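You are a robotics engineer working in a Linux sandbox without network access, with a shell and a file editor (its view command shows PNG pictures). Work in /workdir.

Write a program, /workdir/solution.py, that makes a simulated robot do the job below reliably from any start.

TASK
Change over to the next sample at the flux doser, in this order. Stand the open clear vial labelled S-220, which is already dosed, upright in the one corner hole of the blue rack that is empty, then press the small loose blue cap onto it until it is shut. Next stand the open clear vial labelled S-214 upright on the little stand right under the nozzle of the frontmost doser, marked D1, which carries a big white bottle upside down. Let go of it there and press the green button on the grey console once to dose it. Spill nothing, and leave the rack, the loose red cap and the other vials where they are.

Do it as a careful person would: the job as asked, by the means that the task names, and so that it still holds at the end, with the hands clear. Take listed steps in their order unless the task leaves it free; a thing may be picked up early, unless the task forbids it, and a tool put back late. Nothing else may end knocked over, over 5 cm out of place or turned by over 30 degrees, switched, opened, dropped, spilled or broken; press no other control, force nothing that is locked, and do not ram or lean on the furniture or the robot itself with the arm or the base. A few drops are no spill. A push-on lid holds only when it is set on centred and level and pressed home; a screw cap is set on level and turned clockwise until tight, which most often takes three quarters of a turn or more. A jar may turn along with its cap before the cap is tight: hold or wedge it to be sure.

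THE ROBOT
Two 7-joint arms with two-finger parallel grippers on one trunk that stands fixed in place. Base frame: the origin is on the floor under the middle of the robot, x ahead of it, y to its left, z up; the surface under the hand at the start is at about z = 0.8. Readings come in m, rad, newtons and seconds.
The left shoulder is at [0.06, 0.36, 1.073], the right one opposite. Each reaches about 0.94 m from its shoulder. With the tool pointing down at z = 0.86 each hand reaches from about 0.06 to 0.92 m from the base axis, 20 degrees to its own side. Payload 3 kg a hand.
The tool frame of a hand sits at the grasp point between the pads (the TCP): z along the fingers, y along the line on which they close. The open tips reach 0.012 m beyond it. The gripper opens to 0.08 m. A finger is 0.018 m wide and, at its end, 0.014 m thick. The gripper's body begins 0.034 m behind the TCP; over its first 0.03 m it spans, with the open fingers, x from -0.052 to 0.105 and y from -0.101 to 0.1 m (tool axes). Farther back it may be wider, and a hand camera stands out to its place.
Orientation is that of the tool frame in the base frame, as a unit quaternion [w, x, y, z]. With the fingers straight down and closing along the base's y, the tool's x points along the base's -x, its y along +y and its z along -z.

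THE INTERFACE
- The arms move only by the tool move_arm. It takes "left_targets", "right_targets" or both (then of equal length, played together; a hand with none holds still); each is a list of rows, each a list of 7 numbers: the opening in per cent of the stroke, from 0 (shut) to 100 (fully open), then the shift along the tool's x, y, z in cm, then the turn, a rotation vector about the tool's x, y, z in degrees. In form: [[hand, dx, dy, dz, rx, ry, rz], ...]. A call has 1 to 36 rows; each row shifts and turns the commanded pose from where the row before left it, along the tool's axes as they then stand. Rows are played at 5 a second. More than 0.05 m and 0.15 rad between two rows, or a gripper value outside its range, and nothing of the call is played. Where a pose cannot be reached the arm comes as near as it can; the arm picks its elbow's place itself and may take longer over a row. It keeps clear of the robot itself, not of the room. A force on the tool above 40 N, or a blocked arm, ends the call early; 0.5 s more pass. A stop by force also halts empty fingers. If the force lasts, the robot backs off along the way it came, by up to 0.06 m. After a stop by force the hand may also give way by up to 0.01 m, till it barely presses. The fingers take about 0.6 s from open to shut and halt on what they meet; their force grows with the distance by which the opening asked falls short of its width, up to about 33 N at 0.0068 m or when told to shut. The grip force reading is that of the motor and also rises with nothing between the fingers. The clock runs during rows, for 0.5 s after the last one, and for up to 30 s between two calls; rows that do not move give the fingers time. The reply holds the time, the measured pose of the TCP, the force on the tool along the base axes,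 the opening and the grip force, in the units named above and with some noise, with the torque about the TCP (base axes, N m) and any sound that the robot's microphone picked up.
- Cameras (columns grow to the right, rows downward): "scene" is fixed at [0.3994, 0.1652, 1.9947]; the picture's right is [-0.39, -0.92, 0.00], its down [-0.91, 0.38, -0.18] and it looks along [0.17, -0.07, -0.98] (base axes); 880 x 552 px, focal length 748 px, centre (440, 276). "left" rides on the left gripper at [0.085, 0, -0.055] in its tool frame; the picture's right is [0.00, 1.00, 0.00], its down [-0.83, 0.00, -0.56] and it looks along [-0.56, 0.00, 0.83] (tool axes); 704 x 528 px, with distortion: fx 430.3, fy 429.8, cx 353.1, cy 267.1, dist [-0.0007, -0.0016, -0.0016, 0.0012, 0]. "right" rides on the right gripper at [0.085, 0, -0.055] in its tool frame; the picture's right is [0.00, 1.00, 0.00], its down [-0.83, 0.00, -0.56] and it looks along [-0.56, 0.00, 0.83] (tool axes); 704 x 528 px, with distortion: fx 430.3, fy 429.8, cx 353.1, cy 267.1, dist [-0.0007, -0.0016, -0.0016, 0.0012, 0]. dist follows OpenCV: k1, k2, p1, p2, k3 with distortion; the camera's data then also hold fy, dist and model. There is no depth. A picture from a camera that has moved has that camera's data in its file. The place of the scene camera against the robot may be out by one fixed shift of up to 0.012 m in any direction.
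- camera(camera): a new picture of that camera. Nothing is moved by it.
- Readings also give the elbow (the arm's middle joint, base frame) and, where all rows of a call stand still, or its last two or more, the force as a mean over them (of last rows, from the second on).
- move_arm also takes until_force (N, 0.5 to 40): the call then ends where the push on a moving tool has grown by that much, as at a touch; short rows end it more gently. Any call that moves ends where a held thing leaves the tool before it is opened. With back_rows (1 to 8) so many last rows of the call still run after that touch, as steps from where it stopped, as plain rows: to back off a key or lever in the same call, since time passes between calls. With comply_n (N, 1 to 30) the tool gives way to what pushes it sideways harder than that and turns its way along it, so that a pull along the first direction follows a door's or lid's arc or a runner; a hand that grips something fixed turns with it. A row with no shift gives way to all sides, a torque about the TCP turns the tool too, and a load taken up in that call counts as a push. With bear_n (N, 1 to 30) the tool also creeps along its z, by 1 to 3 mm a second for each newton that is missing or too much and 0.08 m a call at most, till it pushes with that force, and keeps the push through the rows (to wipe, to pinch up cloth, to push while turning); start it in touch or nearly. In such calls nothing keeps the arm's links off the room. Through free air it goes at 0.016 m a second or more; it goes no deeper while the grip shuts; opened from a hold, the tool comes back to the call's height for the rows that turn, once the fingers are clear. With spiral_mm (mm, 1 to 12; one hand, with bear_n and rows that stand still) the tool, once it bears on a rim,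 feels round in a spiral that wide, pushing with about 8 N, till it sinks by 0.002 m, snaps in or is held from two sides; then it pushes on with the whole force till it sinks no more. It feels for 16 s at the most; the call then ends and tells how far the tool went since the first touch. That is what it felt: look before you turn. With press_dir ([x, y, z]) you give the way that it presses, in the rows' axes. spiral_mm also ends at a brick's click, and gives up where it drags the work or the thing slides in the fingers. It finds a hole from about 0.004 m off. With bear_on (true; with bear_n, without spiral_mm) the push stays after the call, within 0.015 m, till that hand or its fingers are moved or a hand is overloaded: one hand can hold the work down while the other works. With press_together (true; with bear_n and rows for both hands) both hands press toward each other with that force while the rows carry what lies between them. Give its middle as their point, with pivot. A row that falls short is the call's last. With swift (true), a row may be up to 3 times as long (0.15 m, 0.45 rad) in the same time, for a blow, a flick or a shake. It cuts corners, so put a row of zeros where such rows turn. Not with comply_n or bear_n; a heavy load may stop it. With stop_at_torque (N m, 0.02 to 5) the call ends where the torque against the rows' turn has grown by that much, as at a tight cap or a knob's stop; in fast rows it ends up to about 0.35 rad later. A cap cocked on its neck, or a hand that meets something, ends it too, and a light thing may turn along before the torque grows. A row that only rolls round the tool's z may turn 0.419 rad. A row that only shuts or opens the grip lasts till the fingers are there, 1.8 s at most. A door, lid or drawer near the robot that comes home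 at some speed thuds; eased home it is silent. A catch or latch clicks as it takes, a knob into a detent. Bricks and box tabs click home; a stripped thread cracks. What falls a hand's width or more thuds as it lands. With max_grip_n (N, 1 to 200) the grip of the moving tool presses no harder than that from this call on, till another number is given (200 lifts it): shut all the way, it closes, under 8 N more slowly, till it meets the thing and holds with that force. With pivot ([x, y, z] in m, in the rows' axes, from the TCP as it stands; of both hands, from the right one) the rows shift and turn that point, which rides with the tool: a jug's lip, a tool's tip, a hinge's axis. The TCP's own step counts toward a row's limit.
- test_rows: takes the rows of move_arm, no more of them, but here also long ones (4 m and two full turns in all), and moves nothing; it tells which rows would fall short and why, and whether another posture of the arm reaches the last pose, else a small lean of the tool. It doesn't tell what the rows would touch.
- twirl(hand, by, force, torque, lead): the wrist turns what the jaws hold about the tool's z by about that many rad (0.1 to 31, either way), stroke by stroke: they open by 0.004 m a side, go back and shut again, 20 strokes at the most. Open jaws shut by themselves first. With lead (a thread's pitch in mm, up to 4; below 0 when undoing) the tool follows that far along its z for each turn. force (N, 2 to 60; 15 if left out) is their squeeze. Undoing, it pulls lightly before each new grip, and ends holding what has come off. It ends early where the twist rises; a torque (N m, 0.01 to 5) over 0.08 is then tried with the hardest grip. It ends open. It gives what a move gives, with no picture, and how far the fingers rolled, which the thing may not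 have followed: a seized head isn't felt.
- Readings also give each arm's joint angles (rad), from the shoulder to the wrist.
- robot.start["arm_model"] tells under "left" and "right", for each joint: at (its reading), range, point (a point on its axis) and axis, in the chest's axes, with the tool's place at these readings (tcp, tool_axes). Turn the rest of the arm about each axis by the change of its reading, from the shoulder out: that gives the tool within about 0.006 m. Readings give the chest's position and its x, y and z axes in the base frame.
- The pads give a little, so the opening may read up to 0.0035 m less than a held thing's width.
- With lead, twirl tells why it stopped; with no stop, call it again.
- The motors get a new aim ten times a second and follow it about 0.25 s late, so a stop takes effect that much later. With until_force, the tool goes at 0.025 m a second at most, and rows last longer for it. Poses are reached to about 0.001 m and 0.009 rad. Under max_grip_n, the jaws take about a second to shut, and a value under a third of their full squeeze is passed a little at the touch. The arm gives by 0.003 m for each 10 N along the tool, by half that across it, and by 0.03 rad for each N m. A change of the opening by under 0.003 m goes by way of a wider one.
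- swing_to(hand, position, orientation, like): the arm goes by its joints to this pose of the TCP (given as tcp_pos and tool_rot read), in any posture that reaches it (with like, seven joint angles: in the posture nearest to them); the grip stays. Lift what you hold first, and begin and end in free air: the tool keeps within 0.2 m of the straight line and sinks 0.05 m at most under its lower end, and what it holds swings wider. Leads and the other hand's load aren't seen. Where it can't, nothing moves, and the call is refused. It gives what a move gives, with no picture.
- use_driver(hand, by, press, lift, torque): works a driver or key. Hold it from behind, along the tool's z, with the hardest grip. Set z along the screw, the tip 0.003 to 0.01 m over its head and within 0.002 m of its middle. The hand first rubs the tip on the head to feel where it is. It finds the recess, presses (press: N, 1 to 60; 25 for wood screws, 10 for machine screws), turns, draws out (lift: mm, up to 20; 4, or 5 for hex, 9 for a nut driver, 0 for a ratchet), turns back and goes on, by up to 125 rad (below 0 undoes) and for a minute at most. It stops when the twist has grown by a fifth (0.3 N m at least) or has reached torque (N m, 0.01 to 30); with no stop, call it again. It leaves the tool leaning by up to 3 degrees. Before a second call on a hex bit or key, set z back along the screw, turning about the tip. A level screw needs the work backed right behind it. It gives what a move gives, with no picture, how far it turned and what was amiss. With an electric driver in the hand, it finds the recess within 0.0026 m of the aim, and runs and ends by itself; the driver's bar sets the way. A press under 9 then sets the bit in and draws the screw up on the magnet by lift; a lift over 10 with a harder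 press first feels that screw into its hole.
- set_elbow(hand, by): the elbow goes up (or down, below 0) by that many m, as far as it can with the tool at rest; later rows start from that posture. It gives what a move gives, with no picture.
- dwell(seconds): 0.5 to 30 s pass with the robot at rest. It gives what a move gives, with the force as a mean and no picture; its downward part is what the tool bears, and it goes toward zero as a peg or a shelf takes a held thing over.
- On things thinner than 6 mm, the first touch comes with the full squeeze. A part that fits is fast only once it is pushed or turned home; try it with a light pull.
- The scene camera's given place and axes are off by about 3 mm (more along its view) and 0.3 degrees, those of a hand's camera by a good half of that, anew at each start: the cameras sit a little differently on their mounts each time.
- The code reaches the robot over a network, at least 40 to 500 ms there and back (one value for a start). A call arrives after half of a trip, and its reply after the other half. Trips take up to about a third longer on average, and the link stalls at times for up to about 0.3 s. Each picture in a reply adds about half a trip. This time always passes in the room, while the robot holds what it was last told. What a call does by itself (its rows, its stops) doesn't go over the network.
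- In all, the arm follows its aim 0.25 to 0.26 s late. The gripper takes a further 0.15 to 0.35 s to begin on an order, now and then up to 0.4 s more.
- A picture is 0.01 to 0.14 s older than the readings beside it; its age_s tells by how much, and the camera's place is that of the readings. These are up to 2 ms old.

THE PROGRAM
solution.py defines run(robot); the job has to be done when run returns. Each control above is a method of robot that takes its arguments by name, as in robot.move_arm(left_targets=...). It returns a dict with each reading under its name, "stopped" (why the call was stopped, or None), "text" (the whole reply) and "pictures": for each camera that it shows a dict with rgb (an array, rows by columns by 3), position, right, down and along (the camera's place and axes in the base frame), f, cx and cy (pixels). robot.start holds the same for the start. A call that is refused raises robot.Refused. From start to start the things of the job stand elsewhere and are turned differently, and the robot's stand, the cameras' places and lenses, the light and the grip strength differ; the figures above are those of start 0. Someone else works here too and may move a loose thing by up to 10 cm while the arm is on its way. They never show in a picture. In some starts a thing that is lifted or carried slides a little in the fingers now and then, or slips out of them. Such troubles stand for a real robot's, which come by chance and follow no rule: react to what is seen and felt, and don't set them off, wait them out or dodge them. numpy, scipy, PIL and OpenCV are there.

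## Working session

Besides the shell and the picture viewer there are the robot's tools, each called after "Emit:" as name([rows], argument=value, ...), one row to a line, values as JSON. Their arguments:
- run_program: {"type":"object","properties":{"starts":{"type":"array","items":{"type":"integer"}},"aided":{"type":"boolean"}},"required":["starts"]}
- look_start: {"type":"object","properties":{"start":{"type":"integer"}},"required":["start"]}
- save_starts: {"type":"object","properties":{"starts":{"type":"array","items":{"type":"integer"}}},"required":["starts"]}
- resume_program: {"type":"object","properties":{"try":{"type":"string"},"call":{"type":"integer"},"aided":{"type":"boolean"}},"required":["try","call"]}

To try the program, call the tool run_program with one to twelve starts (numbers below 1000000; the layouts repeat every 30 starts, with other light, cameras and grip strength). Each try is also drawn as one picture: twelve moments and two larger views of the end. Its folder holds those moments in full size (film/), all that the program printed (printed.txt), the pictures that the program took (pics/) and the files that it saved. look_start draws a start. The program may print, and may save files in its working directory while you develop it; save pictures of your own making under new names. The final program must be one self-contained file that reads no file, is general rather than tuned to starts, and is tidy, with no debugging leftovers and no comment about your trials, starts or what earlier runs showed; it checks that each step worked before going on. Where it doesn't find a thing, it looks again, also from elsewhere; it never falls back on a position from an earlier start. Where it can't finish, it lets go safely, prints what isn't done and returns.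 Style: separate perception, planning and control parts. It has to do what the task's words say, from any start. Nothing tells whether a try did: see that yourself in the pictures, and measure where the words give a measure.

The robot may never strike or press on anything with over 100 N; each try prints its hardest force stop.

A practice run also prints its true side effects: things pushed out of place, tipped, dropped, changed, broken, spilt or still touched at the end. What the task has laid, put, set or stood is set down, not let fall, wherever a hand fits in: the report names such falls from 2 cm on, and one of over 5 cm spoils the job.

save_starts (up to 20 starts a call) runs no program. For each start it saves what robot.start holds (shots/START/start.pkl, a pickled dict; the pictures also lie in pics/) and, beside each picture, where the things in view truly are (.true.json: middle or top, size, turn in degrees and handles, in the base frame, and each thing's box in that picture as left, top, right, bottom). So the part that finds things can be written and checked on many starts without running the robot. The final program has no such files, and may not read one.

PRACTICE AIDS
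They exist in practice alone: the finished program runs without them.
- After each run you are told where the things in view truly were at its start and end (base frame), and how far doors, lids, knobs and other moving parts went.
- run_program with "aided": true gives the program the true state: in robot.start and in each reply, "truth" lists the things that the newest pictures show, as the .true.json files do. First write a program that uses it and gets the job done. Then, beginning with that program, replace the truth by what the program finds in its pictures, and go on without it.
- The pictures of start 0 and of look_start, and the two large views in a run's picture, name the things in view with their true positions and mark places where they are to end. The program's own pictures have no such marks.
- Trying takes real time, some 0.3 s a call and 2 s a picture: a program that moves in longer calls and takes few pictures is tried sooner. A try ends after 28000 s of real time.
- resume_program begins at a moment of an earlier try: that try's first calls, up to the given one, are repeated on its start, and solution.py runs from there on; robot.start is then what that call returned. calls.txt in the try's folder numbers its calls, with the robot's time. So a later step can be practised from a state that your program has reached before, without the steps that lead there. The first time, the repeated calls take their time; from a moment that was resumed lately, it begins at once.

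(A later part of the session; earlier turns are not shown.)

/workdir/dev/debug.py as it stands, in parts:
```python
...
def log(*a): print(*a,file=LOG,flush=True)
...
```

Emit:
run_program(starts=[1,2,7,10,12,25], aided=true)

```text
start 1: the program ran to its end; ended at 343 s after 153 calls; force stops 0; side effects: none; picture: runs/014_start1/film.png
truly, at the start (base frame, m): dosed sample vial middle [0.619, -0.063, 0.831], turned -84.0 degrees; corner blue rack well top [0.742, -0.345, 0.804], turned -81.0 degrees; sample vial middle [0.682, -0.227, 0.835], turned -81.0 degrees; first doser stand top [0.856, 0.32, 0.995], turned -90.0 degrees; dose button middle [0.679, 0.022, 0.856], slid to -0.0 (shut 0.0, open 0.004); front mixer clamp middle [0.621, 0.434, 1.268], turned to 0.0 degrees (shut 0.0, open 155.0); front mixer cup middle [0.632, 0.433, 1.206], turned to 0.0 degrees (shut 0.0, open 360.0); dosing cap middle [0.856, 0.32, 1.286], turned -90.0 degrees; extraction switch middle [0.679, 0.21, 0.86], turned to 60.0 degrees (shut 0.0, open 60.0); reset switch middle [0.671, 0.278, 0.86], turned to 60.0 degrees (shut 0.0, open 60.0); flux bottle middle [0.856, 0.32, 1.431], turned -90.0 degrees; doser dial middle [0.679, 0.142, 0.86], turned to 0.0 degrees (shut 0.0, open 135.0); grams dial middle [0.679, 0.078, 0.86], turned to 0.0 degrees (shut 0.0, open 100.0); vial cap middle [0.688, -0.269, 0.865], turned -81.0 degrees; vial cap middle [0.701, -0.351, 0.865], turned -81.0 degrees; main switch middle [0.76, 0.21, 0.859], turned to 90.0 degrees (shut 0.0, open 90.0)
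truly, at the end (base frame, m): dosed sample vial middle [0.742, -0.345, 0.835], turned -65.0 degrees; corner blue rack well top [0.743, -0.345, 0.804], turned -81.0 degrees; sample vial middle [0.856, 0.319, 1.026], turned 41.0 degrees; first doser stand top [0.856, 0.32, 0.995], turned -90.0 degrees; dose button middle [0.679, 0.022, 0.856], slid to -0.0 (shut 0.0, open 0.004); vial cap middle [0.52, 0.1, 0.804], turned -90.0 degrees; doser dial middle [0.679, 0.142, 0.86], turned to 0.0 degrees (shut 0.0, open 135.0); extraction switch middle [0.679, 0.21, 0.86], turned to 60.0 degrees (shut 0.0, open 60.0); grams dial middle [0.679, 0.078, 0.86], turned to 0.0 degrees (shut 0.0, open 100.0); reset switch middle [0.671, 0.278, 0.86], turned to 60.0 degrees (shut 0.0, open 60.0); front mixer cup middle [0.632, 0.433, 1.206], turned to 0.0 degrees (shut 0.0, open 360.0); vial cap middle [0.688, -0.269, 0.865], turned -81.0 degrees; vial cap middle [0.701, -0.352, 0.865], turned -81.0 degrees; front mixer clamp middle [0.621, 0.434, 1.268], turned to 0.0 degrees (shut 0.0, open 155.0); front mixer button middle [0.679, -0.026, 0.856], slid to -0.0 (shut 0.0, open 0.004); sample vial middle [0.688, -0.269, 0.835], turned -81.0 degrees
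truly, parts that move: dose button slides from 0 (shut) to 4 (open) mm: -0 at the start, -0 to 2.8 on the way, -0 at the end; front mixer clamp turns from 0 (shut) to 155 (open) degrees: 0 at the start, 0 to 0 on the way, 0 at the end; front mixer cup turns from 0 (shut) to 360 (open) degrees: 0 at the start, 0 to 0 on the way, 0 at the end; extraction switch turns from 0 (shut) to 60 (open) degrees: 60 at the start, 60 to 60 on the way, 60 at the end; reset switch turns from 0 (shut) to 60 (open) degrees: 60 at the start, 60 to 60 on the way, 60 at the end; doser dial turns from 0 (shut) to 135 (open) degrees: 0 at the start, 0 to 0 on the way, 0 at the end; grams dial turns from 0 (shut) to 100 (open) degrees: 0 at the start, 0 to 0 on the way, 0 at the end; main switch turns from 0 (shut) to 90 (open) degrees: 90 at the start, 90 to 90 on the way, 90 at the end
trouble: the right hand was stopped: stopped in row 12 (right hand): the held thing left the tool; the commanded pose is now the measured one
Done.

start 2: the program ran to its end; ended at 348 s after 148 calls; force stops 0; side effects: none; picture: runs/014_start2/film.png
truly, at the start (base frame, m): dosed sample vial middle [0.559, -0.111, 0.831], turned 89.0 degrees; corner blue rack well top [0.731, -0.249, 0.804], turned -68.0 degrees; sample vial middle [0.645, -0.147, 0.835], turned -68.0 degrees; first doser stand top [0.856, 0.37, 0.995], turned -90.0 degrees; dose button middle [0.679, 0.072, 0.856], slid to -0.0 (shut 0.0, open 0.004); front mixer cup middle [0.632, 0.483, 1.206], turned to 0.0 degrees (shut 0.0, open 360.0); front mixer clamp middle [0.621, 0.484, 1.268], turned to 0.0 degrees (shut 0.0, open 155.0); dosing cap middle [0.856, 0.37, 1.286], turned -90.0 degrees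; extraction switch middle [0.679, 0.26, 0.86], turned to 60.0 degrees (shut 0.0, open 60.0); doser dial middle [0.679, 0.192, 0.86], turned to 0.0 degrees (shut 0.0, open 135.0); reset switch middle [0.671, 0.328, 0.86], turned to 60.0 degrees (shut 0.0, open 60.0); grams dial middle [0.679, 0.128, 0.86], turned to 0.0 degrees (shut 0.0, open 100.0); main switch middle [0.76, 0.26, 0.859], turned to 90.0 degrees (shut 0.0, open 90.0); vial cap middle [0.52, 0.15, 0.804], turned -90.0 degrees; vial cap middle [0.661, -0.186, 0.865], turned -68.0 degrees; front mixer button middle [0.679, 0.024, 0.856], slid to -0.0 (shut 0.0, open 0.004)
truly, at the end (base frame, m): dosed sample vial middle [0.729, -0.248, 0.835], turned 72.0 degrees; corner blue rack well top [0.73, -0.249, 0.804], turned -69.0 degrees; sample vial middle [0.855, 0.369, 1.026], turned -59.0 degrees; first doser stand top [0.856, 0.37, 0.995], turned -90.0 degrees; dose button middle [0.679, 0.072, 0.856], slid to -0.0 (shut 0.0, open 0.004); vial cap middle [0.52, 0.15, 0.804], turned -90.0 degrees; grams dial middle [0.679, 0.128, 0.86], turned to 0.0 degrees (shut 0.0, open 100.0); doser dial middle [0.679, 0.192, 0.86], turned to 0.0 degrees (shut 0.0, open 135.0); extraction switch middle [0.679, 0.26, 0.86], turned to 60.0 degrees (shut 0.0, open 60.0); front mixer button middle [0.679, 0.024, 0.856], slid to -0.0 (shut 0.0, open 0.004); reset switch middle [0.671, 0.328, 0.86], turned to 60.0 degrees (shut 0.0, open 60.0); vial cap middle [0.691, -0.264, 0.865], turned -69.0 degrees; rear mixer button middle [0.679, -0.024, 0.856], slid to -0.0 (shut 0.0, open 0.004); vial cap middle [0.66, -0.186, 0.865], turned -69.0 degrees; rejected sample vial middle [0.691, -0.264, 0.835], turned -69.0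 degrees; front mixer cup middle [0.632, 0.483, 1.206], turned to 0.0 degrees (shut 0.0, open 360.0)
truly, parts that move: dose button slides from 0 (shut) to 4 (open) mm: -0 at the start, -0 to 2.9 on the way, -0 at the end; front mixer cup turns from 0 (shut) to 360 (open) degrees: 0 at the start, 0 to 0 on the way, 0 at the end; front mixer clamp turns from 0 (shut) to 155 (open) degrees: 0 at the start, 0 to 0 on the way, 0 at the end; extraction switch turns from 0 (shut) to 60 (open) degrees: 60 at the start, 60 to 60 on the way, 60 at the end; doser dial turns from 0 (shut) to 135 (open) degrees: 0 at the start, 0 to 0 on the way, 0 at the end; reset switch turns from 0 (shut) to 60 (open) degrees: 60 at the start, 60 to 60 on the way, 60 at the end; grams dial turns from 0 (shut) to 100 (open) degrees: 0 at the start, 0 to 0 on the way, 0 at the end; main switch turns from 0 (shut) to 90 (open) degrees: 90 at the start, 90 to 90 on the way, 90 at the end
Done.

start 7: the program ran to its end; ended at 341 s after 138 calls; force stops 0; side effects: none; picture: runs/014_start7/film.png
truly, at the start (base frame, m): dosed sample vial middle [0.581, -0.197, 0.831], turned 118.0 degrees; corner blue rack well top [0.693, -0.285, 0.804], turned 175.0 degrees; sample vial middle [0.823, -0.255, 0.835], turned 175.0 degrees; first doser stand top [0.856, 0.319, 0.995], turned -90.0 degrees; dose button middle [0.679, 0.022, 0.856], slid to -0.0 (shut 0.0, open 0.004); front mixer clamp middle [0.621, 0.434, 1.268], turned to 0.0 degrees (shut 0.0, open 155.0); front mixer cup middle [0.632, 0.433, 1.206], turned to 0.0 degrees (shut 0.0, open 360.0); dosing cap middle [0.856, 0.319, 1.286], turned -90.0 degrees; flux bottle middle [0.856, 0.319, 1.431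], turned -90.0 degrees; vial cap middle [0.697, -0.243, 0.865], turned 175.0 degrees
truly, at the end (base frame, m): dosed sample vial middle [0.694, -0.286, 0.835], turned 162.0 degrees; corner blue rack well top [0.693, -0.285, 0.804], turned 175.0 degrees; sample vial middle [0.856, 0.319, 1.026], turned -139.0 degrees; first doser stand top [0.856, 0.319, 0.995], turned -90.0 degrees; dose button middle [0.679, 0.022, 0.856], slid to -0.0 (shut 0.0, open 0.004); vial cap middle [0.52, 0.1, 0.804], turned -90.0 degrees; doser dial middle [0.679, 0.142, 0.86], turned to 0.0 degrees (shut 0.0, open 135.0); extraction switch middle [0.679, 0.21, 0.86], turned to 60.0 degrees (shut 0.0, open 60.0); grams dial middle [0.679, 0.078, 0.86], turned to 0.0 degrees (shut 0.0, open 100.0); reset switch middle [0.671, 0.278, 0.86], turned to 60.0 degrees (shut 0.0, open 60.0); front mixer cup middle [0.632, 0.433, 1.206], turned to 0.0 degrees (shut 0.0, open 360.0); vial cap middle [0.694, -0.286, 0.865], turned -63.0 degrees; front mixer clamp middle [0.621, 0.434, 1.268], turned to 0.0 degrees (shut 0.0, open 155.0); front mixer button middle [0.679, -0.026, 0.856], slid to -0.0 (shut 0.0, open 0.004); vial cap middle [0.697, -0.243, 0.865], turned 175.0 degrees; main switch middle [0.76, 0.21, 0.859], turned to 90.0 degrees (shut 0.0, open 90.0)
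truly, parts that move: dose button slides from 0 (shut) to 4 (open) mm: -0 at the start, -0 to 2.9 on the way, -0 at the end; front mixer clamp turns from 0 (shut) to 155 (open) degrees: 0 at the start, 0 to 0 on the way, 0 at the end; front mixer cup turns from 0 (shut) to 360 (open) degrees: 0 at the start, 0 to 0 on the way, 0 at the end; front mixer button slides from 0 (shut) to 4 (open) mm: -0 at the start, -0 to -0 on the way, -0 at the end; grams dial turns from 0 (shut) to 100 (open) degrees: 0 at the start, 0 to 0 on the way, 0 at the end; rear mixer button slides from 0 (shut) to 4 (open) mm: -0 at the start, -0 to -0 on the way, -0 at the end; doser dial turns from 0 (shut) to 135 (open) degrees: 0 at the start, 0 to 0 on the way, 0 at the end; emergency stop button slides from 0 (shut) to 8 (open) mm: 0 at the start, 0 to 0 on the way, 0 at the end
Done.

start 10: the program ran to its end; ended at 286 s after 131 calls; force stops 0; side effects: none; picture: runs/014_start10/film.png
truly, at the start (base frame, m): dosed sample vial middle [0.575, -0.2, 0.831], turned -90.0 degrees; corner blue rack well top [0.674, -0.218, 0.804], turned 77.0 degrees; sample vial middle [0.688, -0.35, 0.835], turned 77.0 degrees; first doser stand top [0.756, 0.27, 0.995], turned -90.0 degrees; dose button middle [0.579, -0.028, 0.856], slid to -0.0 (shut 0.0, open 0.004); front mixer clamp middle [0.521, 0.384, 1.268], turned to 0.0 degrees (shut 0.0, open 155.0); front mixer cup middle [0.532, 0.383, 1.206], turned to 0.0 degrees (shut 0.0, open 360.0); vial cap middle [0.697, -0.309, 0.865], turned 77.0 degrees; rear mixer button middle [0.579, -0.124, 0.856], slid to -0.0 (shut 0.0, open 0.004); vial cap middle [0.715, -0.227, 0.865], turned 77.0 degrees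; blank vial middle [0.656, -0.3, 0.835], turned 77.0 degrees; blank vial middle [0.647, -0.341, 0.835], turned 77.0 degrees; emergency stop button middle [0.66, -0.12, 0.874], slid to 0.0 (shut 0.0, open 0.008); sample vial middle [0.697, -0.309, 0.835], turned 77.0 degrees; small vial rack middle [0.681, -0.284, 0.821], turned 77.0 degrees; front mixer button middle [0.579, -0.076, 0.856], slid to -0.0 (shut 0.0, open 0.004)
truly, at the end (base frame, m): dosed sample vial middle [0.674, -0.218, 0.835], turned -136.0 degrees; corner blue rack well top [0.674, -0.218, 0.804], turned 77.0 degrees; sample vial middle [0.756, 0.269, 1.026], turned -140.0 degrees; first doser stand top [0.756, 0.27, 0.995], turned -90.0 degrees; dose button middle [0.579, -0.028, 0.856], slid to -0.0 (shut 0.0, open 0.004); front mixer cup middle [0.532, 0.383, 1.206], turned to 0.0 degrees (shut 0.0, open 360.0); extraction switch middle [0.579, 0.16, 0.86], turned to 60.0 degrees (shut 0.0, open 60.0); doser dial middle [0.579, 0.092, 0.86], turned to 0.0 degrees (shut 0.0, open 135.0); reset switch middle [0.571, 0.228, 0.86], turned to 60.0 degrees (shut 0.0, open 60.0); front mixer clamp middle [0.521, 0.384, 1.268], turned to 0.0 degrees (shut 0.0, open 155.0); grams dial middle [0.579, 0.028, 0.86], turned to 0.0 degrees (shut 0.0, open 100.0); main switch middle [0.66, 0.16, 0.859], turned to 90.0 degrees (shut 0.0, open 90.0); vial cap middle [0.42, 0.05, 0.804], turned -90.0 degrees; blank vial middle [0.647, -0.341, 0.835], turned 77.0 degrees; front mixer button middle [0.579, -0.076, 0.856], slid to -0.0 (shut 0.0, open 0.004); blank vial middle [0.656, -0.3, 0.835], turned 77.0 degrees
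truly, parts that move: dose button slides from 0 (shut) to 4 (open) mm: -0 at the start, -0 to 3.1 on the way, -0 at the end; front mixer clamp turns from 0 (shut) to 155 (open) degrees: 0 at the start, 0 to 0 on the way, 0 at the end; front mixer cup turns from 0 (shut) to 360 (open) degrees: 0 at the start, 0 to 0 on the way, 0 at the end; rear mixer button slides from 0 (shut) to 4 (open) mm: -0 at the start, -0 to -0 on the way, -0 at the end; emergency stop button slides from 0 (shut) to 8 (open) mm: 0 at the start, 0 to 0 on the way, 0 at the end; front mixer button slides from 0 (shut) to 4 (open) mm: -0 at the start, -0 to -0 on the way, -0 at the end; grams dial turns from 0 (shut) to 100 (open) degrees: 0 at the start, 0 to 0 on the way, 0 at the end; doser dial turns from 0 (shut) to 135 (open) degrees: 0 at the start, 0 to 0 on the way, 0 at the end
Done.

start 12: the program ran to its end; ended at 314 s after 137 calls; force stops 0; side effects: none; picture: runs/014_start12/film.png
truly, at the start (base frame, m): dosed sample vial middle [0.283, -0.113, 0.831], turned -180.0 degrees; corner blue rack well top [0.45, -0.298, 0.804], turned -90.0 degrees; sample vial middle [0.408, -0.172, 0.835], turned -90.0 degrees; first doser stand top [0.706, 0.32, 0.995], turned -90.0 degrees; dose button middle [0.529, 0.022, 0.856], slid to -0.0 (shut 0.0, open 0.004); dosing cap middle [0.706, 0.32, 1.286], turned -90.0 degrees; front mixer clamp middle [0.471, 0.434, 1.268], turned to 0.0 degrees (shut 0.0, open 155.0); front mixer cup middle [0.481, 0.433, 1.206], turned to 0.0 degrees (shut 0.0, open 360.0); flux bottle middle [0.706, 0.32, 1.431], turned -90.0 degrees; dosing cap middle [0.855, 0.31, 1.286], turned -90.0 degrees; doser dial middle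 [0.529, 0.142, 0.86], turned to 0.0 degrees (shut 0.0, open 135.0); extraction switch middle [0.529, 0.21, 0.86], turned to 60.0 degrees (shut 0.0, open 60.0); flux bottle middle [0.855, 0.31, 1.431], turned -90.0 degrees; jar lid middle [0.422, -0.39, 0.859], turned -90.0 degrees; grams dial middle [0.529, 0.078, 0.86], turned to 0.0 degrees (shut 0.0, open 100.0); main switch middle [0.61, 0.21, 0.859], turned to 90.0 degrees (shut 0.0, open 90.0)
truly, at the end (base frame, m): dosed sample vial middle [0.448, -0.298, 0.835], turned 142.0 degrees; corner blue rack well top [0.45, -0.298, 0.804], turned -90.0 degrees; sample vial middle [0.706, 0.32, 1.026], turned -61.0 degrees; first doser stand top [0.706, 0.32, 0.995], turned -90.0 degrees; vial cap middle [0.408, -0.298, 0.865], turned -90.0 degrees; vial cap middle [0.448, -0.298, 0.865], turned -125.0 degrees; jar lid middle [0.422, -0.39, 0.859], turned -90.0 degrees; doser dial middle [0.529, 0.142, 0.86], turned to 0.0 degrees (shut 0.0, open 135.0); extraction switch middle [0.529, 0.21, 0.86], turned to 60.0 degrees (shut 0.0, open 60.0); grams dial middle [0.529, 0.078, 0.86], turned to 0.0 degrees (shut 0.0, open 100.0); jar lid middle [0.422, -0.475, 0.859], turned -90.0 degrees; vial cap middle [0.408, -0.214, 0.865], turned -90.0 degrees; rejected sample vial middle [0.408, -0.298, 0.835], turned -90.0 degrees; iron ore jar middle [0.422, -0.39, 0.831], turned -90.0 degrees; reset switch middle [0.521, 0.278, 0.86], turned to 60.0 degrees (shut 0.0, open 60.0); main switch middle [0.61, 0.21, 0.859], turned to 90.0 degrees (shut 0.0, open 90.0)
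truly, parts that move: dose button slides from 0 (shut) to 4 (open) mm: -0 at the start, -0 to 3 on the way, -0 at the end; front mixer clamp turns from 0 (shut) to 155 (open) degrees: 0 at the start, 0 to 0 on the way, 0 at the end; front mixer cup turns from 0 (shut) to 360 (open) degrees: 0 at the start, 0 to 0 on the way, 0 at the end; doser dial turns from 0 (shut) to 135 (open) degrees: 0 at the start, 0 to 0 on the way, 0 at the end; extraction switch turns from 0 (shut) to 60 (open) degrees: 60 at the start, 60 to 60 on the way, 60 at the end; grams dial turns from 0 (shut) to 100 (open) degrees: 0 at the start, 0 to 0 on the way, 0 at the end; main switch turns from 0 (shut) to 90 (open) degrees: 90 at the start, 90 to 90 on the way, 90 at the end; reset switch turns from 0 (shut) to 60 (open) degrees: 60 at the start, 60 to 60 on the way, 60 at the end
Done.

start 25: the program ran to its end; ended at 304 s after 128 calls; force stops 0; side effects: none; picture: runs/014_start25/film.png
truly, at the start (base frame, m): dosed sample vial middle [0.633, -0.136, 0.831], turned 174.0 degrees; corner blue rack well top [0.829, -0.248, 0.804], turned -90.0 degrees; sample vial middle [0.787, -0.122, 0.835], turned -90.0 degrees; first doser stand top [0.956, 0.369, 0.995], turned -90.0 degrees; dose button middle [0.779, 0.072, 0.856], slid to -0.0 (shut 0.0, open 0.004); front mixer cup middle [0.732, 0.483, 1.206], turned to 0.0 degrees (shut 0.0, open 360.0); front mixer clamp middle [0.721, 0.484, 1.268], turned to 0.0 degrees (shut 0.0, open 155.0); dosing cap middle [0.956, 0.369, 1.286], turned -90.0 degrees; reset switch middle [0.771, 0.328, 0.86], turned to 60.0 degrees (shut 0.0, open 60.0); extraction switch middle [0.779, 0.26, 0.86], turned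 to 60.0 degrees (shut 0.0, open 60.0); doser dial middle [0.779, 0.192, 0.86], turned to 0.0 degrees (shut 0.0, open 135.0); flux bottle middle [0.956, 0.369, 1.431], turned -90.0 degrees; grams dial middle [0.779, 0.128, 0.86], turned to 0.0 degrees (shut 0.0, open 100.0); vial cap middle [0.62, 0.15, 0.804], turned -90.0 degrees; main switch middle [0.86, 0.26, 0.859], turned to 90.0 degrees (shut 0.0, open 90.0)
truly, at the end (base frame, m): dosed sample vial middle [0.83, -0.248, 0.835], turned 162.0 degrees; corner blue rack well top [0.829, -0.248, 0.804], turned -90.0 degrees; sample vial middle [0.956, 0.369, 1.026], turned -58.0 degrees; first doser stand top [0.956, 0.369, 0.995], turned -90.0 degrees; dose button middle [0.779, 0.072, 0.856], slid to -0.0 (shut 0.0, open 0.004); vial cap middle [0.62, 0.15, 0.804], turned -90.0 degrees; grams dial middle [0.779, 0.128, 0.86], turned to 0.0 degrees (shut 0.0, open 100.0); doser dial middle [0.779, 0.192, 0.86], turned to 0.0 degrees (shut 0.0, open 135.0); extraction switch middle [0.779, 0.26, 0.86], turned to 60.0 degrees (shut 0.0, open 60.0); front mixer button middle [0.779, 0.024, 0.856], slid to -0.0 (shut 0.0, open 0.004); reset switch middle [0.771, 0.328, 0.86], turned to 60.0 degrees (shut 0.0, open 60.0); rear mixer button middle [0.779, -0.024, 0.856], slid to -0.0 (shut 0.0, open 0.004); front mixer cup middle [0.732, 0.483, 1.206], turned to 0.0 degrees (shut 0.0, open 360.0); vial cap middle [0.787, -0.248, 0.865], turned -90.0 degrees; jar lid middle [0.801, -0.34, 0.859], turned -90.0 degrees
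truly, parts that move: dose button slides from 0 (shut) to 4 (open) mm: -0 at the start, -0 to 2.8 on the way, -0 at the end; front mixer cup turns from 0 (shut) to 360 (open) degrees: 0 at the start, 0 to 0 on the way, 0 at the end; front mixer clamp turns from 0 (shut) to 155 (open) degrees: 0 at the start, 0 to 0 on the way, 0 at the end; reset switch turns from 0 (shut) to 60 (open) degrees: 60 at the start, 60 to 60 on the way, 60 at the end; extraction switch turns from 0 (shut) to 60 (open) degrees: 60 at the start, 60 to 60 on the way, 60 at the end; doser dial turns from 0 (shut) to 135 (open) degrees: 0 at the start, 0 to 0 on the way, 0 at the end; grams dial turns from 0 (shut) to 100 (open) degrees: 0 at the start, 0 to 0 on the way, 0 at the end; main switch turns from 0 (shut) to 90 (open) degrees: 90 at the start, 90 to 90 on the way, 90 at the end
Done.
```

```bash
cd /workdir; grep -n -B12 -A16 TROUBLE runs/014_start1/log.txt | cut -c1-150 | head -50; echo; cat > dev/summ.sh <<'E'
#!/bin/bash
# compact per-run digest
for d in "$@"; do echo "== $d $(tail -1 $d/printed.txt | cut -c1-150)"; grep -h "TROUBLE" $d/log.txt | cut -c1-140
 echo " mounts $(grep find_mount $d/log.txt | awk '{print $NF}' | xargs) room $(grep 'room ' $d/log.txt | awk '{print $2}' | xargs) hole $(grep shows_hole $d/log.txt | awk '{printf "%.2f ",$2}') heard $(grep -o 'heard: [a-z, ]*' $d/log.txt | cut -c8- | xargs) capTouches $(grep -c 'press_cap_on>feel' $d/log.txt)"
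 grep measure_held $d/log.txt | sed 's/measure_held Fit//; s/  */ /g; s/ *-\?57\.[0-9]//; s/axis //; s/sup //' | tr '\n' ';'; echo
done
E
chmod +x dev/summ.sh; dev/summ.sh runs/014_*
```

```text
83-   roomy_pose Pose [519.6 -50.6 813.5] yaw 34
84-     room 49.0
85-101.6 attempt>cap_dosed_vial>pick>travel>move r 25 [519.9 -50.  863.2] w 79.5 F [-0.4  0.5  0.2]  
86-  pic 14 right
87-   find_caps [519.5 -50.8 804. ]
88-103.5 attempt>cap_dosed_vial>pick>set_opening r 2 [519.9 -50.1 863.4] w 52.6 F [-0.3 -0.2 -0.1]  
89-105.5 attempt>cap_dosed_vial>pick>trim>move r 7 [519.1 -52.  835.1] w 52.6 F [0.2 0.5 0.2]  
90-106.5 attempt>cap_dosed_vial>pick>trim>move r 2 [519.3 -51.1 835.2] w 52.6 F [0.9 0.6 1.2]  
91-108.1 attempt>cap_dosed_vial>pick>feel r 5 [519.9 -49.7 813.7] w 52.6 F [-1.1  0.4 -0.5] 4 
92-109.1 attempt>cap_dosed_vial>pick>trim>move r 2 [519.7 -51.1 813.8] w 52.6 F [0.4 0.4 0.7]  
93-111.1 attempt>cap_dosed_vial>pick>grip r 3 [519.7 -51.1 813.8] w 35.6 F [ 0.  -0.2  0.9]  
94-114.1 attempt>cap_dosed_vial>pick>move r 13 [518.9 -51.3 949.8] w 0.2 F [-0.8 -0.1 -0.2]  stopped in row 12 (right hand): the held thing left the t
95:TROUBLE the right hand was stopped: stopped in row 12 (right hand): the held thing left the tool; the commanded pose is now the measured one
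96-115.7 attempt>recover>release>set_opening r 2 [519.  -51.2 949.7] w 52.9 F [0.2 0.7 0.6]  
97-118.1 attempt>recover>move r 9 [518.9 -50.9 999.9] w 52.9 F [ 0.3  0.1 -0.7]  
98-121.9 attempt>recover>travel>move r 16 [ 421.5 -351.4 1100.4] w 52.9 F [0.1 1.3 0. ]  
99-123.3 attempt>cap_dosed_vial>survey_rack>look_down>set_opening r 2 [ 421.5 -351.3 1100.4] w 79.8 F [ 0.  -0.4  0.2]  
100-127.9 cap_dosed_vial>survey_rack>look_down>travel>move r 20 [ 707.4 -246.9  993.8] w 79.8 F [ 0.2  0.1 -0.2]  
101-  pic 15 right
102-   find_rack Rack [ 711.9 -286.2  843. ] -81.0 ocecooeo
103-133.3 find_loose>guesses>look_down>travel>move r 16 [ 533.6 -111.  1150.2] w 79.8 F [ 1.1  1.  -0.3]  
104-  pic 16 right
105-     T vial cap (0.52, -0.051, 0.804) 0
106-   find_caps [520.2 -51.2 804. ]
107-138.0 <lambda>>find_loose>look_down>travel>move r 19 [497.9 -17.5 991.8] w 79.8 F [ 0.1 -0.5 -0.2]  
108-  pic 17 right
109-   find_caps [520.1 -51.7 804. ]
110-   roomy_pose Pose [520.1 -51.7 813.5] yaw 34
111-     room 49.1

== runs/014_start1 Done.
TROUBLE the right hand was stopped: stopped in row 12 (right hand): the held thing left the tool; the commanded pose is now the measured one
 mounts 225 222 room 10.2 18.7 49.0 49.1 7.0 3.7 hole 0.79  heard snap click capTouches 4
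 [-3.8 -1.1 -3.8] [ -2.1 -0.9] 0.93; [-0.7 -0.3 10.1] [ 0. -0.2] 0.97; [-1. -0.5 10.1] [ 0.2 -0.3] 0.97; [-0.8 -0.6 10.4] [ 0.3 -0.2] 0.97; [ 1.5 -0.6 -3.6] [ 0. -0.2] 0.96; [31.1 0.7 1.3] [ -0.3 -0.4] 0.95;
== runs/014_start10 Done.
 mounts 231 258 room 12.1 12.1 46.1 12.5 3.5 hole 0.92  heard snap click capTouches 3
 [-1.3 -0.9 -4.3] [ -0.1 -0.1] 0.97; [ 0.5 -0.7 13.8] [ -0.2 0.5] 0.93; [ 0.2 -0.6 14. ] [ -0.2 0.5] 0.94; [ 3.8 -0.8 -4.1] [ 2.5 -0.] 0.95; [31.9 -0.3 3.1] [ -1. 2. ] 0.99;
== runs/014_start12 Done.
 mounts 206 239 room 79.4 18.1 24.6 19.0 3.3 hole 0.83  heard snap click capTouches 3
 [-0.8 -0.2 -3.4] [ 0.7 -0.4] 0.97; [-1. -0.4 9.6] [ -0.4 -0.5] 0.99; [-1. -0. 9.7] [ -0.7 -0.3] 0.99; [-0.9 -0.9 -3.8] [ 0.6 -0.5] 0.97; [32.2 -0.9 -0.8] [ -0.4 -0.3] 0.97;
== runs/014_start2 Done.
 mounts 240 230 room 43.1 16.9 42.3 12.2 3.4 hole 0.79  heard snap click capTouches 3
 [ 0.7 0.4 -3.6] [ 0.3 0.3] 0.95; [-0.9 0.2 10.4] [ -0.6 0.1] 0.96; [-0.4 0. 10.7] [ -0.7 -0.] 0.96; [-0.3 0.6 -4.3] [ 0.4 0.7] 0.98; [31.4 -0.9 -0.5] [ -0.1 -0.3] 0.97;
== runs/014_start25 Done.
 mounts 246 251 room 108.1 18.4 50.5 6.2 3.5 hole 0.79  heard snap click capTouches 2
 [ 1. 1. -5.6] [ 0.4 1.2] 0.99; [0. 1. 9.2] [ -0. 0.4] 1.00; [ 0.6 0.8 -4.9] [ -0.1 -0.2] 0.92; [30.7 -0.2 0.6] [ -0.3 0. ] 0.97;
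== runs/014_start7 Done.
 mounts 241 222 room 71.8 12.0 47.8 12.4 3.9 hole 0.92  heard snap click capTouches 2
 [-1.1 0.5 -4.5] [ 0.2 0.7] 0.90; [-0.3 0.5 10. ] [ -0.6 0.] 0.88; [-0.3 0.9 -4.1] [ 0.3 0.1] 0.97; [30.7 -0.1 -0. ] [ -0.2 -0.8] 0.99;
```

```bash
cd /workdir; grep -A45 "shows_hole" runs/014_start2/log.txt | grep -v "pic\|trim>" | cut -c1-150| head -24;  grep -A16 "press_cap_on>travel" runs/014_start2/log.txt | cut -c1-150; grep "     T small\|T dosed" runs/014_start2/log.txt
```

```text
   shows_hole 0.7916666666666666
87.7 attempt>rack_dosed_vial>set_down>feel r 10 [ 729.2 -247.7  864.3] w 30.9 F [0.1 0.  0.7] 3 
89.4 attempt>rack_dosed_vial>set_down>feel r 10 [ 731.  -247.5  861. ] w 30.9 F [ 0.  -0.8 -0.5] 2.5 stopped in row 4 (right hand): TOUCH
90.9 attempt>rack_dosed_vial>set_opening r 2 [ 731.  -247.5  861. ] w 45.2 F [-0.4  0.3  0.5]  
93.5 attempt>rack_dosed_vial>move r 9 [ 731.2 -249.3  921.3] w 45.2 F [-0.7  0.1  0.1]  
     T dosed sample vial (0.73, -0.248, 0.835) 0
     T vial cap (0.691, -0.264, 0.865) 0
     T rejected sample vial (0.691, -0.264, 0.835) 0
     T vial cap (0.66, -0.186, 0.865) 0
     T small vial rack (0.687, -0.198, 0.821) 0
     T blank vial (0.699, -0.171, 0.835) 0
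     T sample vial (0.66, -0.186, 0.835) 0
     T blank vial (0.684, -0.131, 0.835) 0
   find_rims [ 729.9 -247.3  865. ]
95.7 attempt>cap_dosed_vial>survey_rack>look_down>set_opening r 2 [ 731.2 -248.9  921.1] w 80.1 F [-0.8  0.   0.1]  
101.4 cap_dosed_vial>survey_rack>look_down>travel>move r 24 [ 677.6 -159.8  991.9] w 80.1 F [-0.2  0.9  0.8]  
   find_rack Rack [ 687.7 -197.7  843. ] -69.0 ocecooeo
107.3 find_loose>guesses>look_down>travel>move r 17 [ 533.4  -56.9 1152.6] w 80.1 F [ 0.3 -0.3  0. ]  
   find_caps [520.5   0.3 804. ]
112.7 <lambda>>find_loose>look_down>travel>move r 19 [496.5  31.6 991.8] w 80.1 F [-0.3 -1.4 -1. ]  
   find_caps [520.3   0.3 804. ]
   roomy_pose Pose [520.3   0.3 813.5] yaw 38
     room 42.3
     T vial drawer (0.537, 0.096, 0.662) None
138.9 attempt>cap_dosed_vial>press_cap_on>travel>move r 20 [ 729.8 -250.3  926.2] w 35.3 F [ 0.5  0.7 -0.1]  
  pic 15 right
     T vial cap (0.729, -0.251, 0.916) 0
   fit_freely Fit [ 730.4 -249.5  915.8] axis [ 0.1  0.4 57.3] sup 0.96
   measure_held Fit [-0.9  0.2 10.4] axis [ -0.6   0.1 -57.3] sup 0.96
   find_rims [ 730.1 -247.   865. ]
   placing_pose Pose [ 729.5 -247.9  875.4] yaw 41
142.0 attempt>cap_dosed_vial>press_cap_on>trim>move r 8 [ 729.2 -247.7  883.9] w 35.3 F [ 0.3  0.2 -0.3]  
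143.2 attempt>cap_dosed_vial>press_cap_on>trim>move r 2 [ 730.  -247.7  883.5] w 35.3 F [ 0.4  0.3 -0.4]  
144.4 attempt>cap_dosed_vial>press_cap_on>trim>move r 2 [ 730.  -247.7  883.5] w 35.3 F [-0.8 -0.2 -0.4]  
145.7 attempt>cap_dosed_vial>press_cap_on>trim>move r 2 [ 730.  -247.7  883.5] w 35.3 F [-0.7  0.1  0.1]  
146.9 attempt>cap_dosed_vial>press_cap_on>trim>move r 2 [ 730.  -247.7  883.5] w 35.3 F [-1.  -0.4  0.1]  
148.1 attempt>cap_dosed_vial>press_cap_on>trim>move r 2 [ 730.  -247.7  883.5] w 35.3 F [-0.1  0.  -1.1]  
149.4 attempt>cap_dosed_vial>press_cap_on>trim>move r 2 [ 729.5 -247.6  883. ] w 35.3 F [-0.1 -0.1  0.4]  
151.7 attempt>cap_dosed_vial>press_cap_on>feel r 25 [ 729.4 -247.3  879.8] w 35.3 F [-0.6 -0.8  1.2] 2.5 stopped in row 7 (right hand): TOUCH
154.1 attempt>cap_dosed_vial>press_cap_on>move r 8 [ 729.3 -249.9  923.6] w 35.3 F [0.7 0.4 0.3]  
  pic 16 right
     T dosed sample vial (0.559, -0.111, 0.831) 0
     T small vial rack (0.688, -0.198, 0.821) 0
     T dosed sample vial (0.729, -0.248, 0.93) 0
     T dosed sample vial (0.73, -0.248, 0.835) 0
     T small vial rack (0.687, -0.198, 0.821) 0
     T dosed sample vial (0.729, -0.248, 0.835) 0
```

```bash
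cd /workdir; cat > dev/captab.py <<'E'
import sys,re,numpy as np
for d in sys.argv[1:]:
    P=None;prev=None
    for l in open(d+'/log.txt'):
        v=lambda:np.array(re.search(r'\[([^\]]*)\]',l).group(1).split(),float)
        if 'placing_pose' in l: P=v(); yaw=l.split()[-1]
        if 'measure_held' in l: H=v()
        if 'press_cap_on>' in l and 'feel' in l: print(d[-8:],'yaw',yaw,'from',np.round(prev-P,1)[:2],'to',np.round(v()-P,1),l.split(']')[2].split()[0],'SNAP' if 'snap' in l else '')
        if 'press_cap_on>' in l: prev=v()
E
python3 dev/captab.py runs/014_*
```

```text
4_start1 yaw 33 from [-0.4  0.1] to [0.1 0.1 4.2] 2.5 
4_start1 yaw 33 from [ 0.1 -0.2] to [0.3 0.  4.4] 2.5 
4_start1 yaw 33 from [-0.1  0.1] to [-0.2  0.4 -0.1] 2.5 SNAP
4_start1 yaw 33 from [-0.2  0.4] to [ 1.3 -0.2 -0.6] 15 
_start10 yaw 11 from [-0.2 -0.2] to [ 0.2 -0.1  4. ] 2.5 
_start10 yaw 11 from [0.2 0. ] to [ 0.6 -0.1 -0.4] 2.5 SNAP
_start10 yaw 11 from [ 0.6 -0.1] to [ 0.9  0.5 -0.5] 15 
_start12 yaw 9 from [-0.6 -0.1] to [-0.4  0.1  4.1] 2.5 
_start12 yaw 9 from [-0.3  0. ] to [0.7 0.4 0.9] 2.5 
_start12 yaw 9 from [0.7 0.4] to [ 0.9  0.4 -0.3] 15 SNAP
4_start2 yaw 41 from [0.  0.3] to [-0.1  0.6  4.4] 2.5 
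4_start2 yaw 41 from [-0.1  0.3] to [ 1.2 -0.1 -0.2] 2.5 SNAP
4_start2 yaw 41 from [ 1.2 -0.1] to [ 0.5 -0.8 -0.5] 15 
_start25 yaw 28 from [ 0.  -0.3] to [0.1 0.  1.5] 2.5 
_start25 yaw 28 from [0.1 0. ] to [1.2 0.1 0. ] 15 SNAP
4_start7 yaw 61 from [ 0.  -0.6] to [ 0.3 -0.2  0.8] 2.5 SNAP
4_start7 yaw 61 from [ 0.3 -0.2] to [ 1.5 -0.6  0.4] 15 
```

```bash
cd /workdir && ls && cat build.sh && wc -l src/*.py && cat src/p1.py
```

```text
__pycache__
build.sh
crop.py
dev
pics
runs
shots
solution.py
src
start0
tab.py
#!/bin/sh
cd /workdir; cat src/p1.py src/p2.py src/p2b.py src/p3.py src/p4.py src/p5.py > solution.py
[ "$1" = final ] || cat dev/debug.py $2 >> solution.py
python3 -m py_compile solution.py
  120 src/p1.py
  223 src/p2.py
  118 src/p2b.py
  160 src/p3.py
  138 src/p4.py
  371 src/p5.py
 1130 total
"""Sample change-over at the flux doser.

The right hand racks the dosed vial, caps it and draws the next vial from the
rack. The left hand takes that vial from the side, because only a level hand
fits under the nozzle, and stands it in the doser's cup. Then the green button
is pressed once.

Parts: geometry, perception, planning, control, job. Lengths are in metres,
angles in radians, places in the base frame.
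"""
from contextlib import suppress
from dataclasses import dataclass
from itertools import combinations, product
from typing import Callable

import cv2
import numpy as np
from scipy.optimize import least_squares
from scipy.spatial.transform import Rotation

# ----------------------------------------------------------------------------
# Geometry
# ----------------------------------------------------------------------------

UP = np.array([0.0, 0.0, 1.0])


def unit(vector):
    vector = np.asarray(vector, float)
    return vector / np.linalg.norm(vector, axis=-1, keepdims=True)


def heading(angle):
    """The level unit vector at this angle from the base's x."""
    return np.array([np.cos(angle), np.sin(angle), 0.0])


def bearing(vector):
    return float(np.arctan2(vector[1], vector[0]))


def wrap(angle):
    return (angle + np.pi) % (2 * np.pi) - np.pi


def rotation(vector):
    return Rotation.from_rotvec(vector).as_matrix()


def rotation_vector(matrix):
    return Rotation.from_matrix(matrix).as_rotvec()


def at_height(point, z):
    return np.array([point[0], point[1], z])


def level_distance(a, b):
    return float(np.hypot(a[0] - b[0], a[1] - b[1]))


@dataclass
class Frame:
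    """A level frame on the bench; heights in it are those of the base frame."""
    origin: np.ndarray
    angle: float

    def place(self, x, y, z=0.0):
        return (at_height(self.origin, z) + x * heading(self.angle)
                + y * heading(self.angle + np.pi / 2))

    def local(self, points):
        return (np.asarray(points) - at_height(self.origin, 0.0)) @ rotation(self.angle * UP)



@dataclass
class Pose:
    position: np.ndarray
    axes: np.ndarray

    def shifted(self, shift):
        return Pose(self.position + shift, self.axes)


# ----------------------------------------------------------------------------
# The things of the job
# ----------------------------------------------------------------------------

@dataclass
class Shape:
    """An upright cylinder, or a ring if it has a bore, that stands out by its colour."""
    colour: str
    radius: float
    height: float
    bore: float = 0.0


RIM = Shape("white", 0.01633, 0.002, bore=0.01473)      # of an open vial
CAP = Shape("blue", 0.018, 0.008)
CUP = Shape("white", 0.024, 0.020)                      # the stand under a doser

BENCH = 0.8
VIAL_HEIGHT = 0.061             # from a vial's foot to the middle of its rim
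VIAL_WIDTH = 0.031
CAP_WIDTH = 0.0365

PANEL_TOP = 0.85
BUTTON_TOP = 0.861
BUTTON_TRAVEL = 0.004
CONSOLE_BOX = ((-0.04, 0.12), (-0.13, 0.285))           # about the green button

RACK_TOP = 0.843
RACK_HALF = np.array([0.087, 0.043])
RACK_HOLES = np.array([[x, y] for y in (-0.021, 0.021) for x in (-0.063, -0.021, 0.021, 0.063)])
RACKED_RIM = 0.804 + VIAL_HEIGHT                        # also the middle of a cap that is shut

CUP_FLOOR = 0.995
CUP_MIDDLE = 0.997
CUP_TOP = 0.995 + 0.015
```

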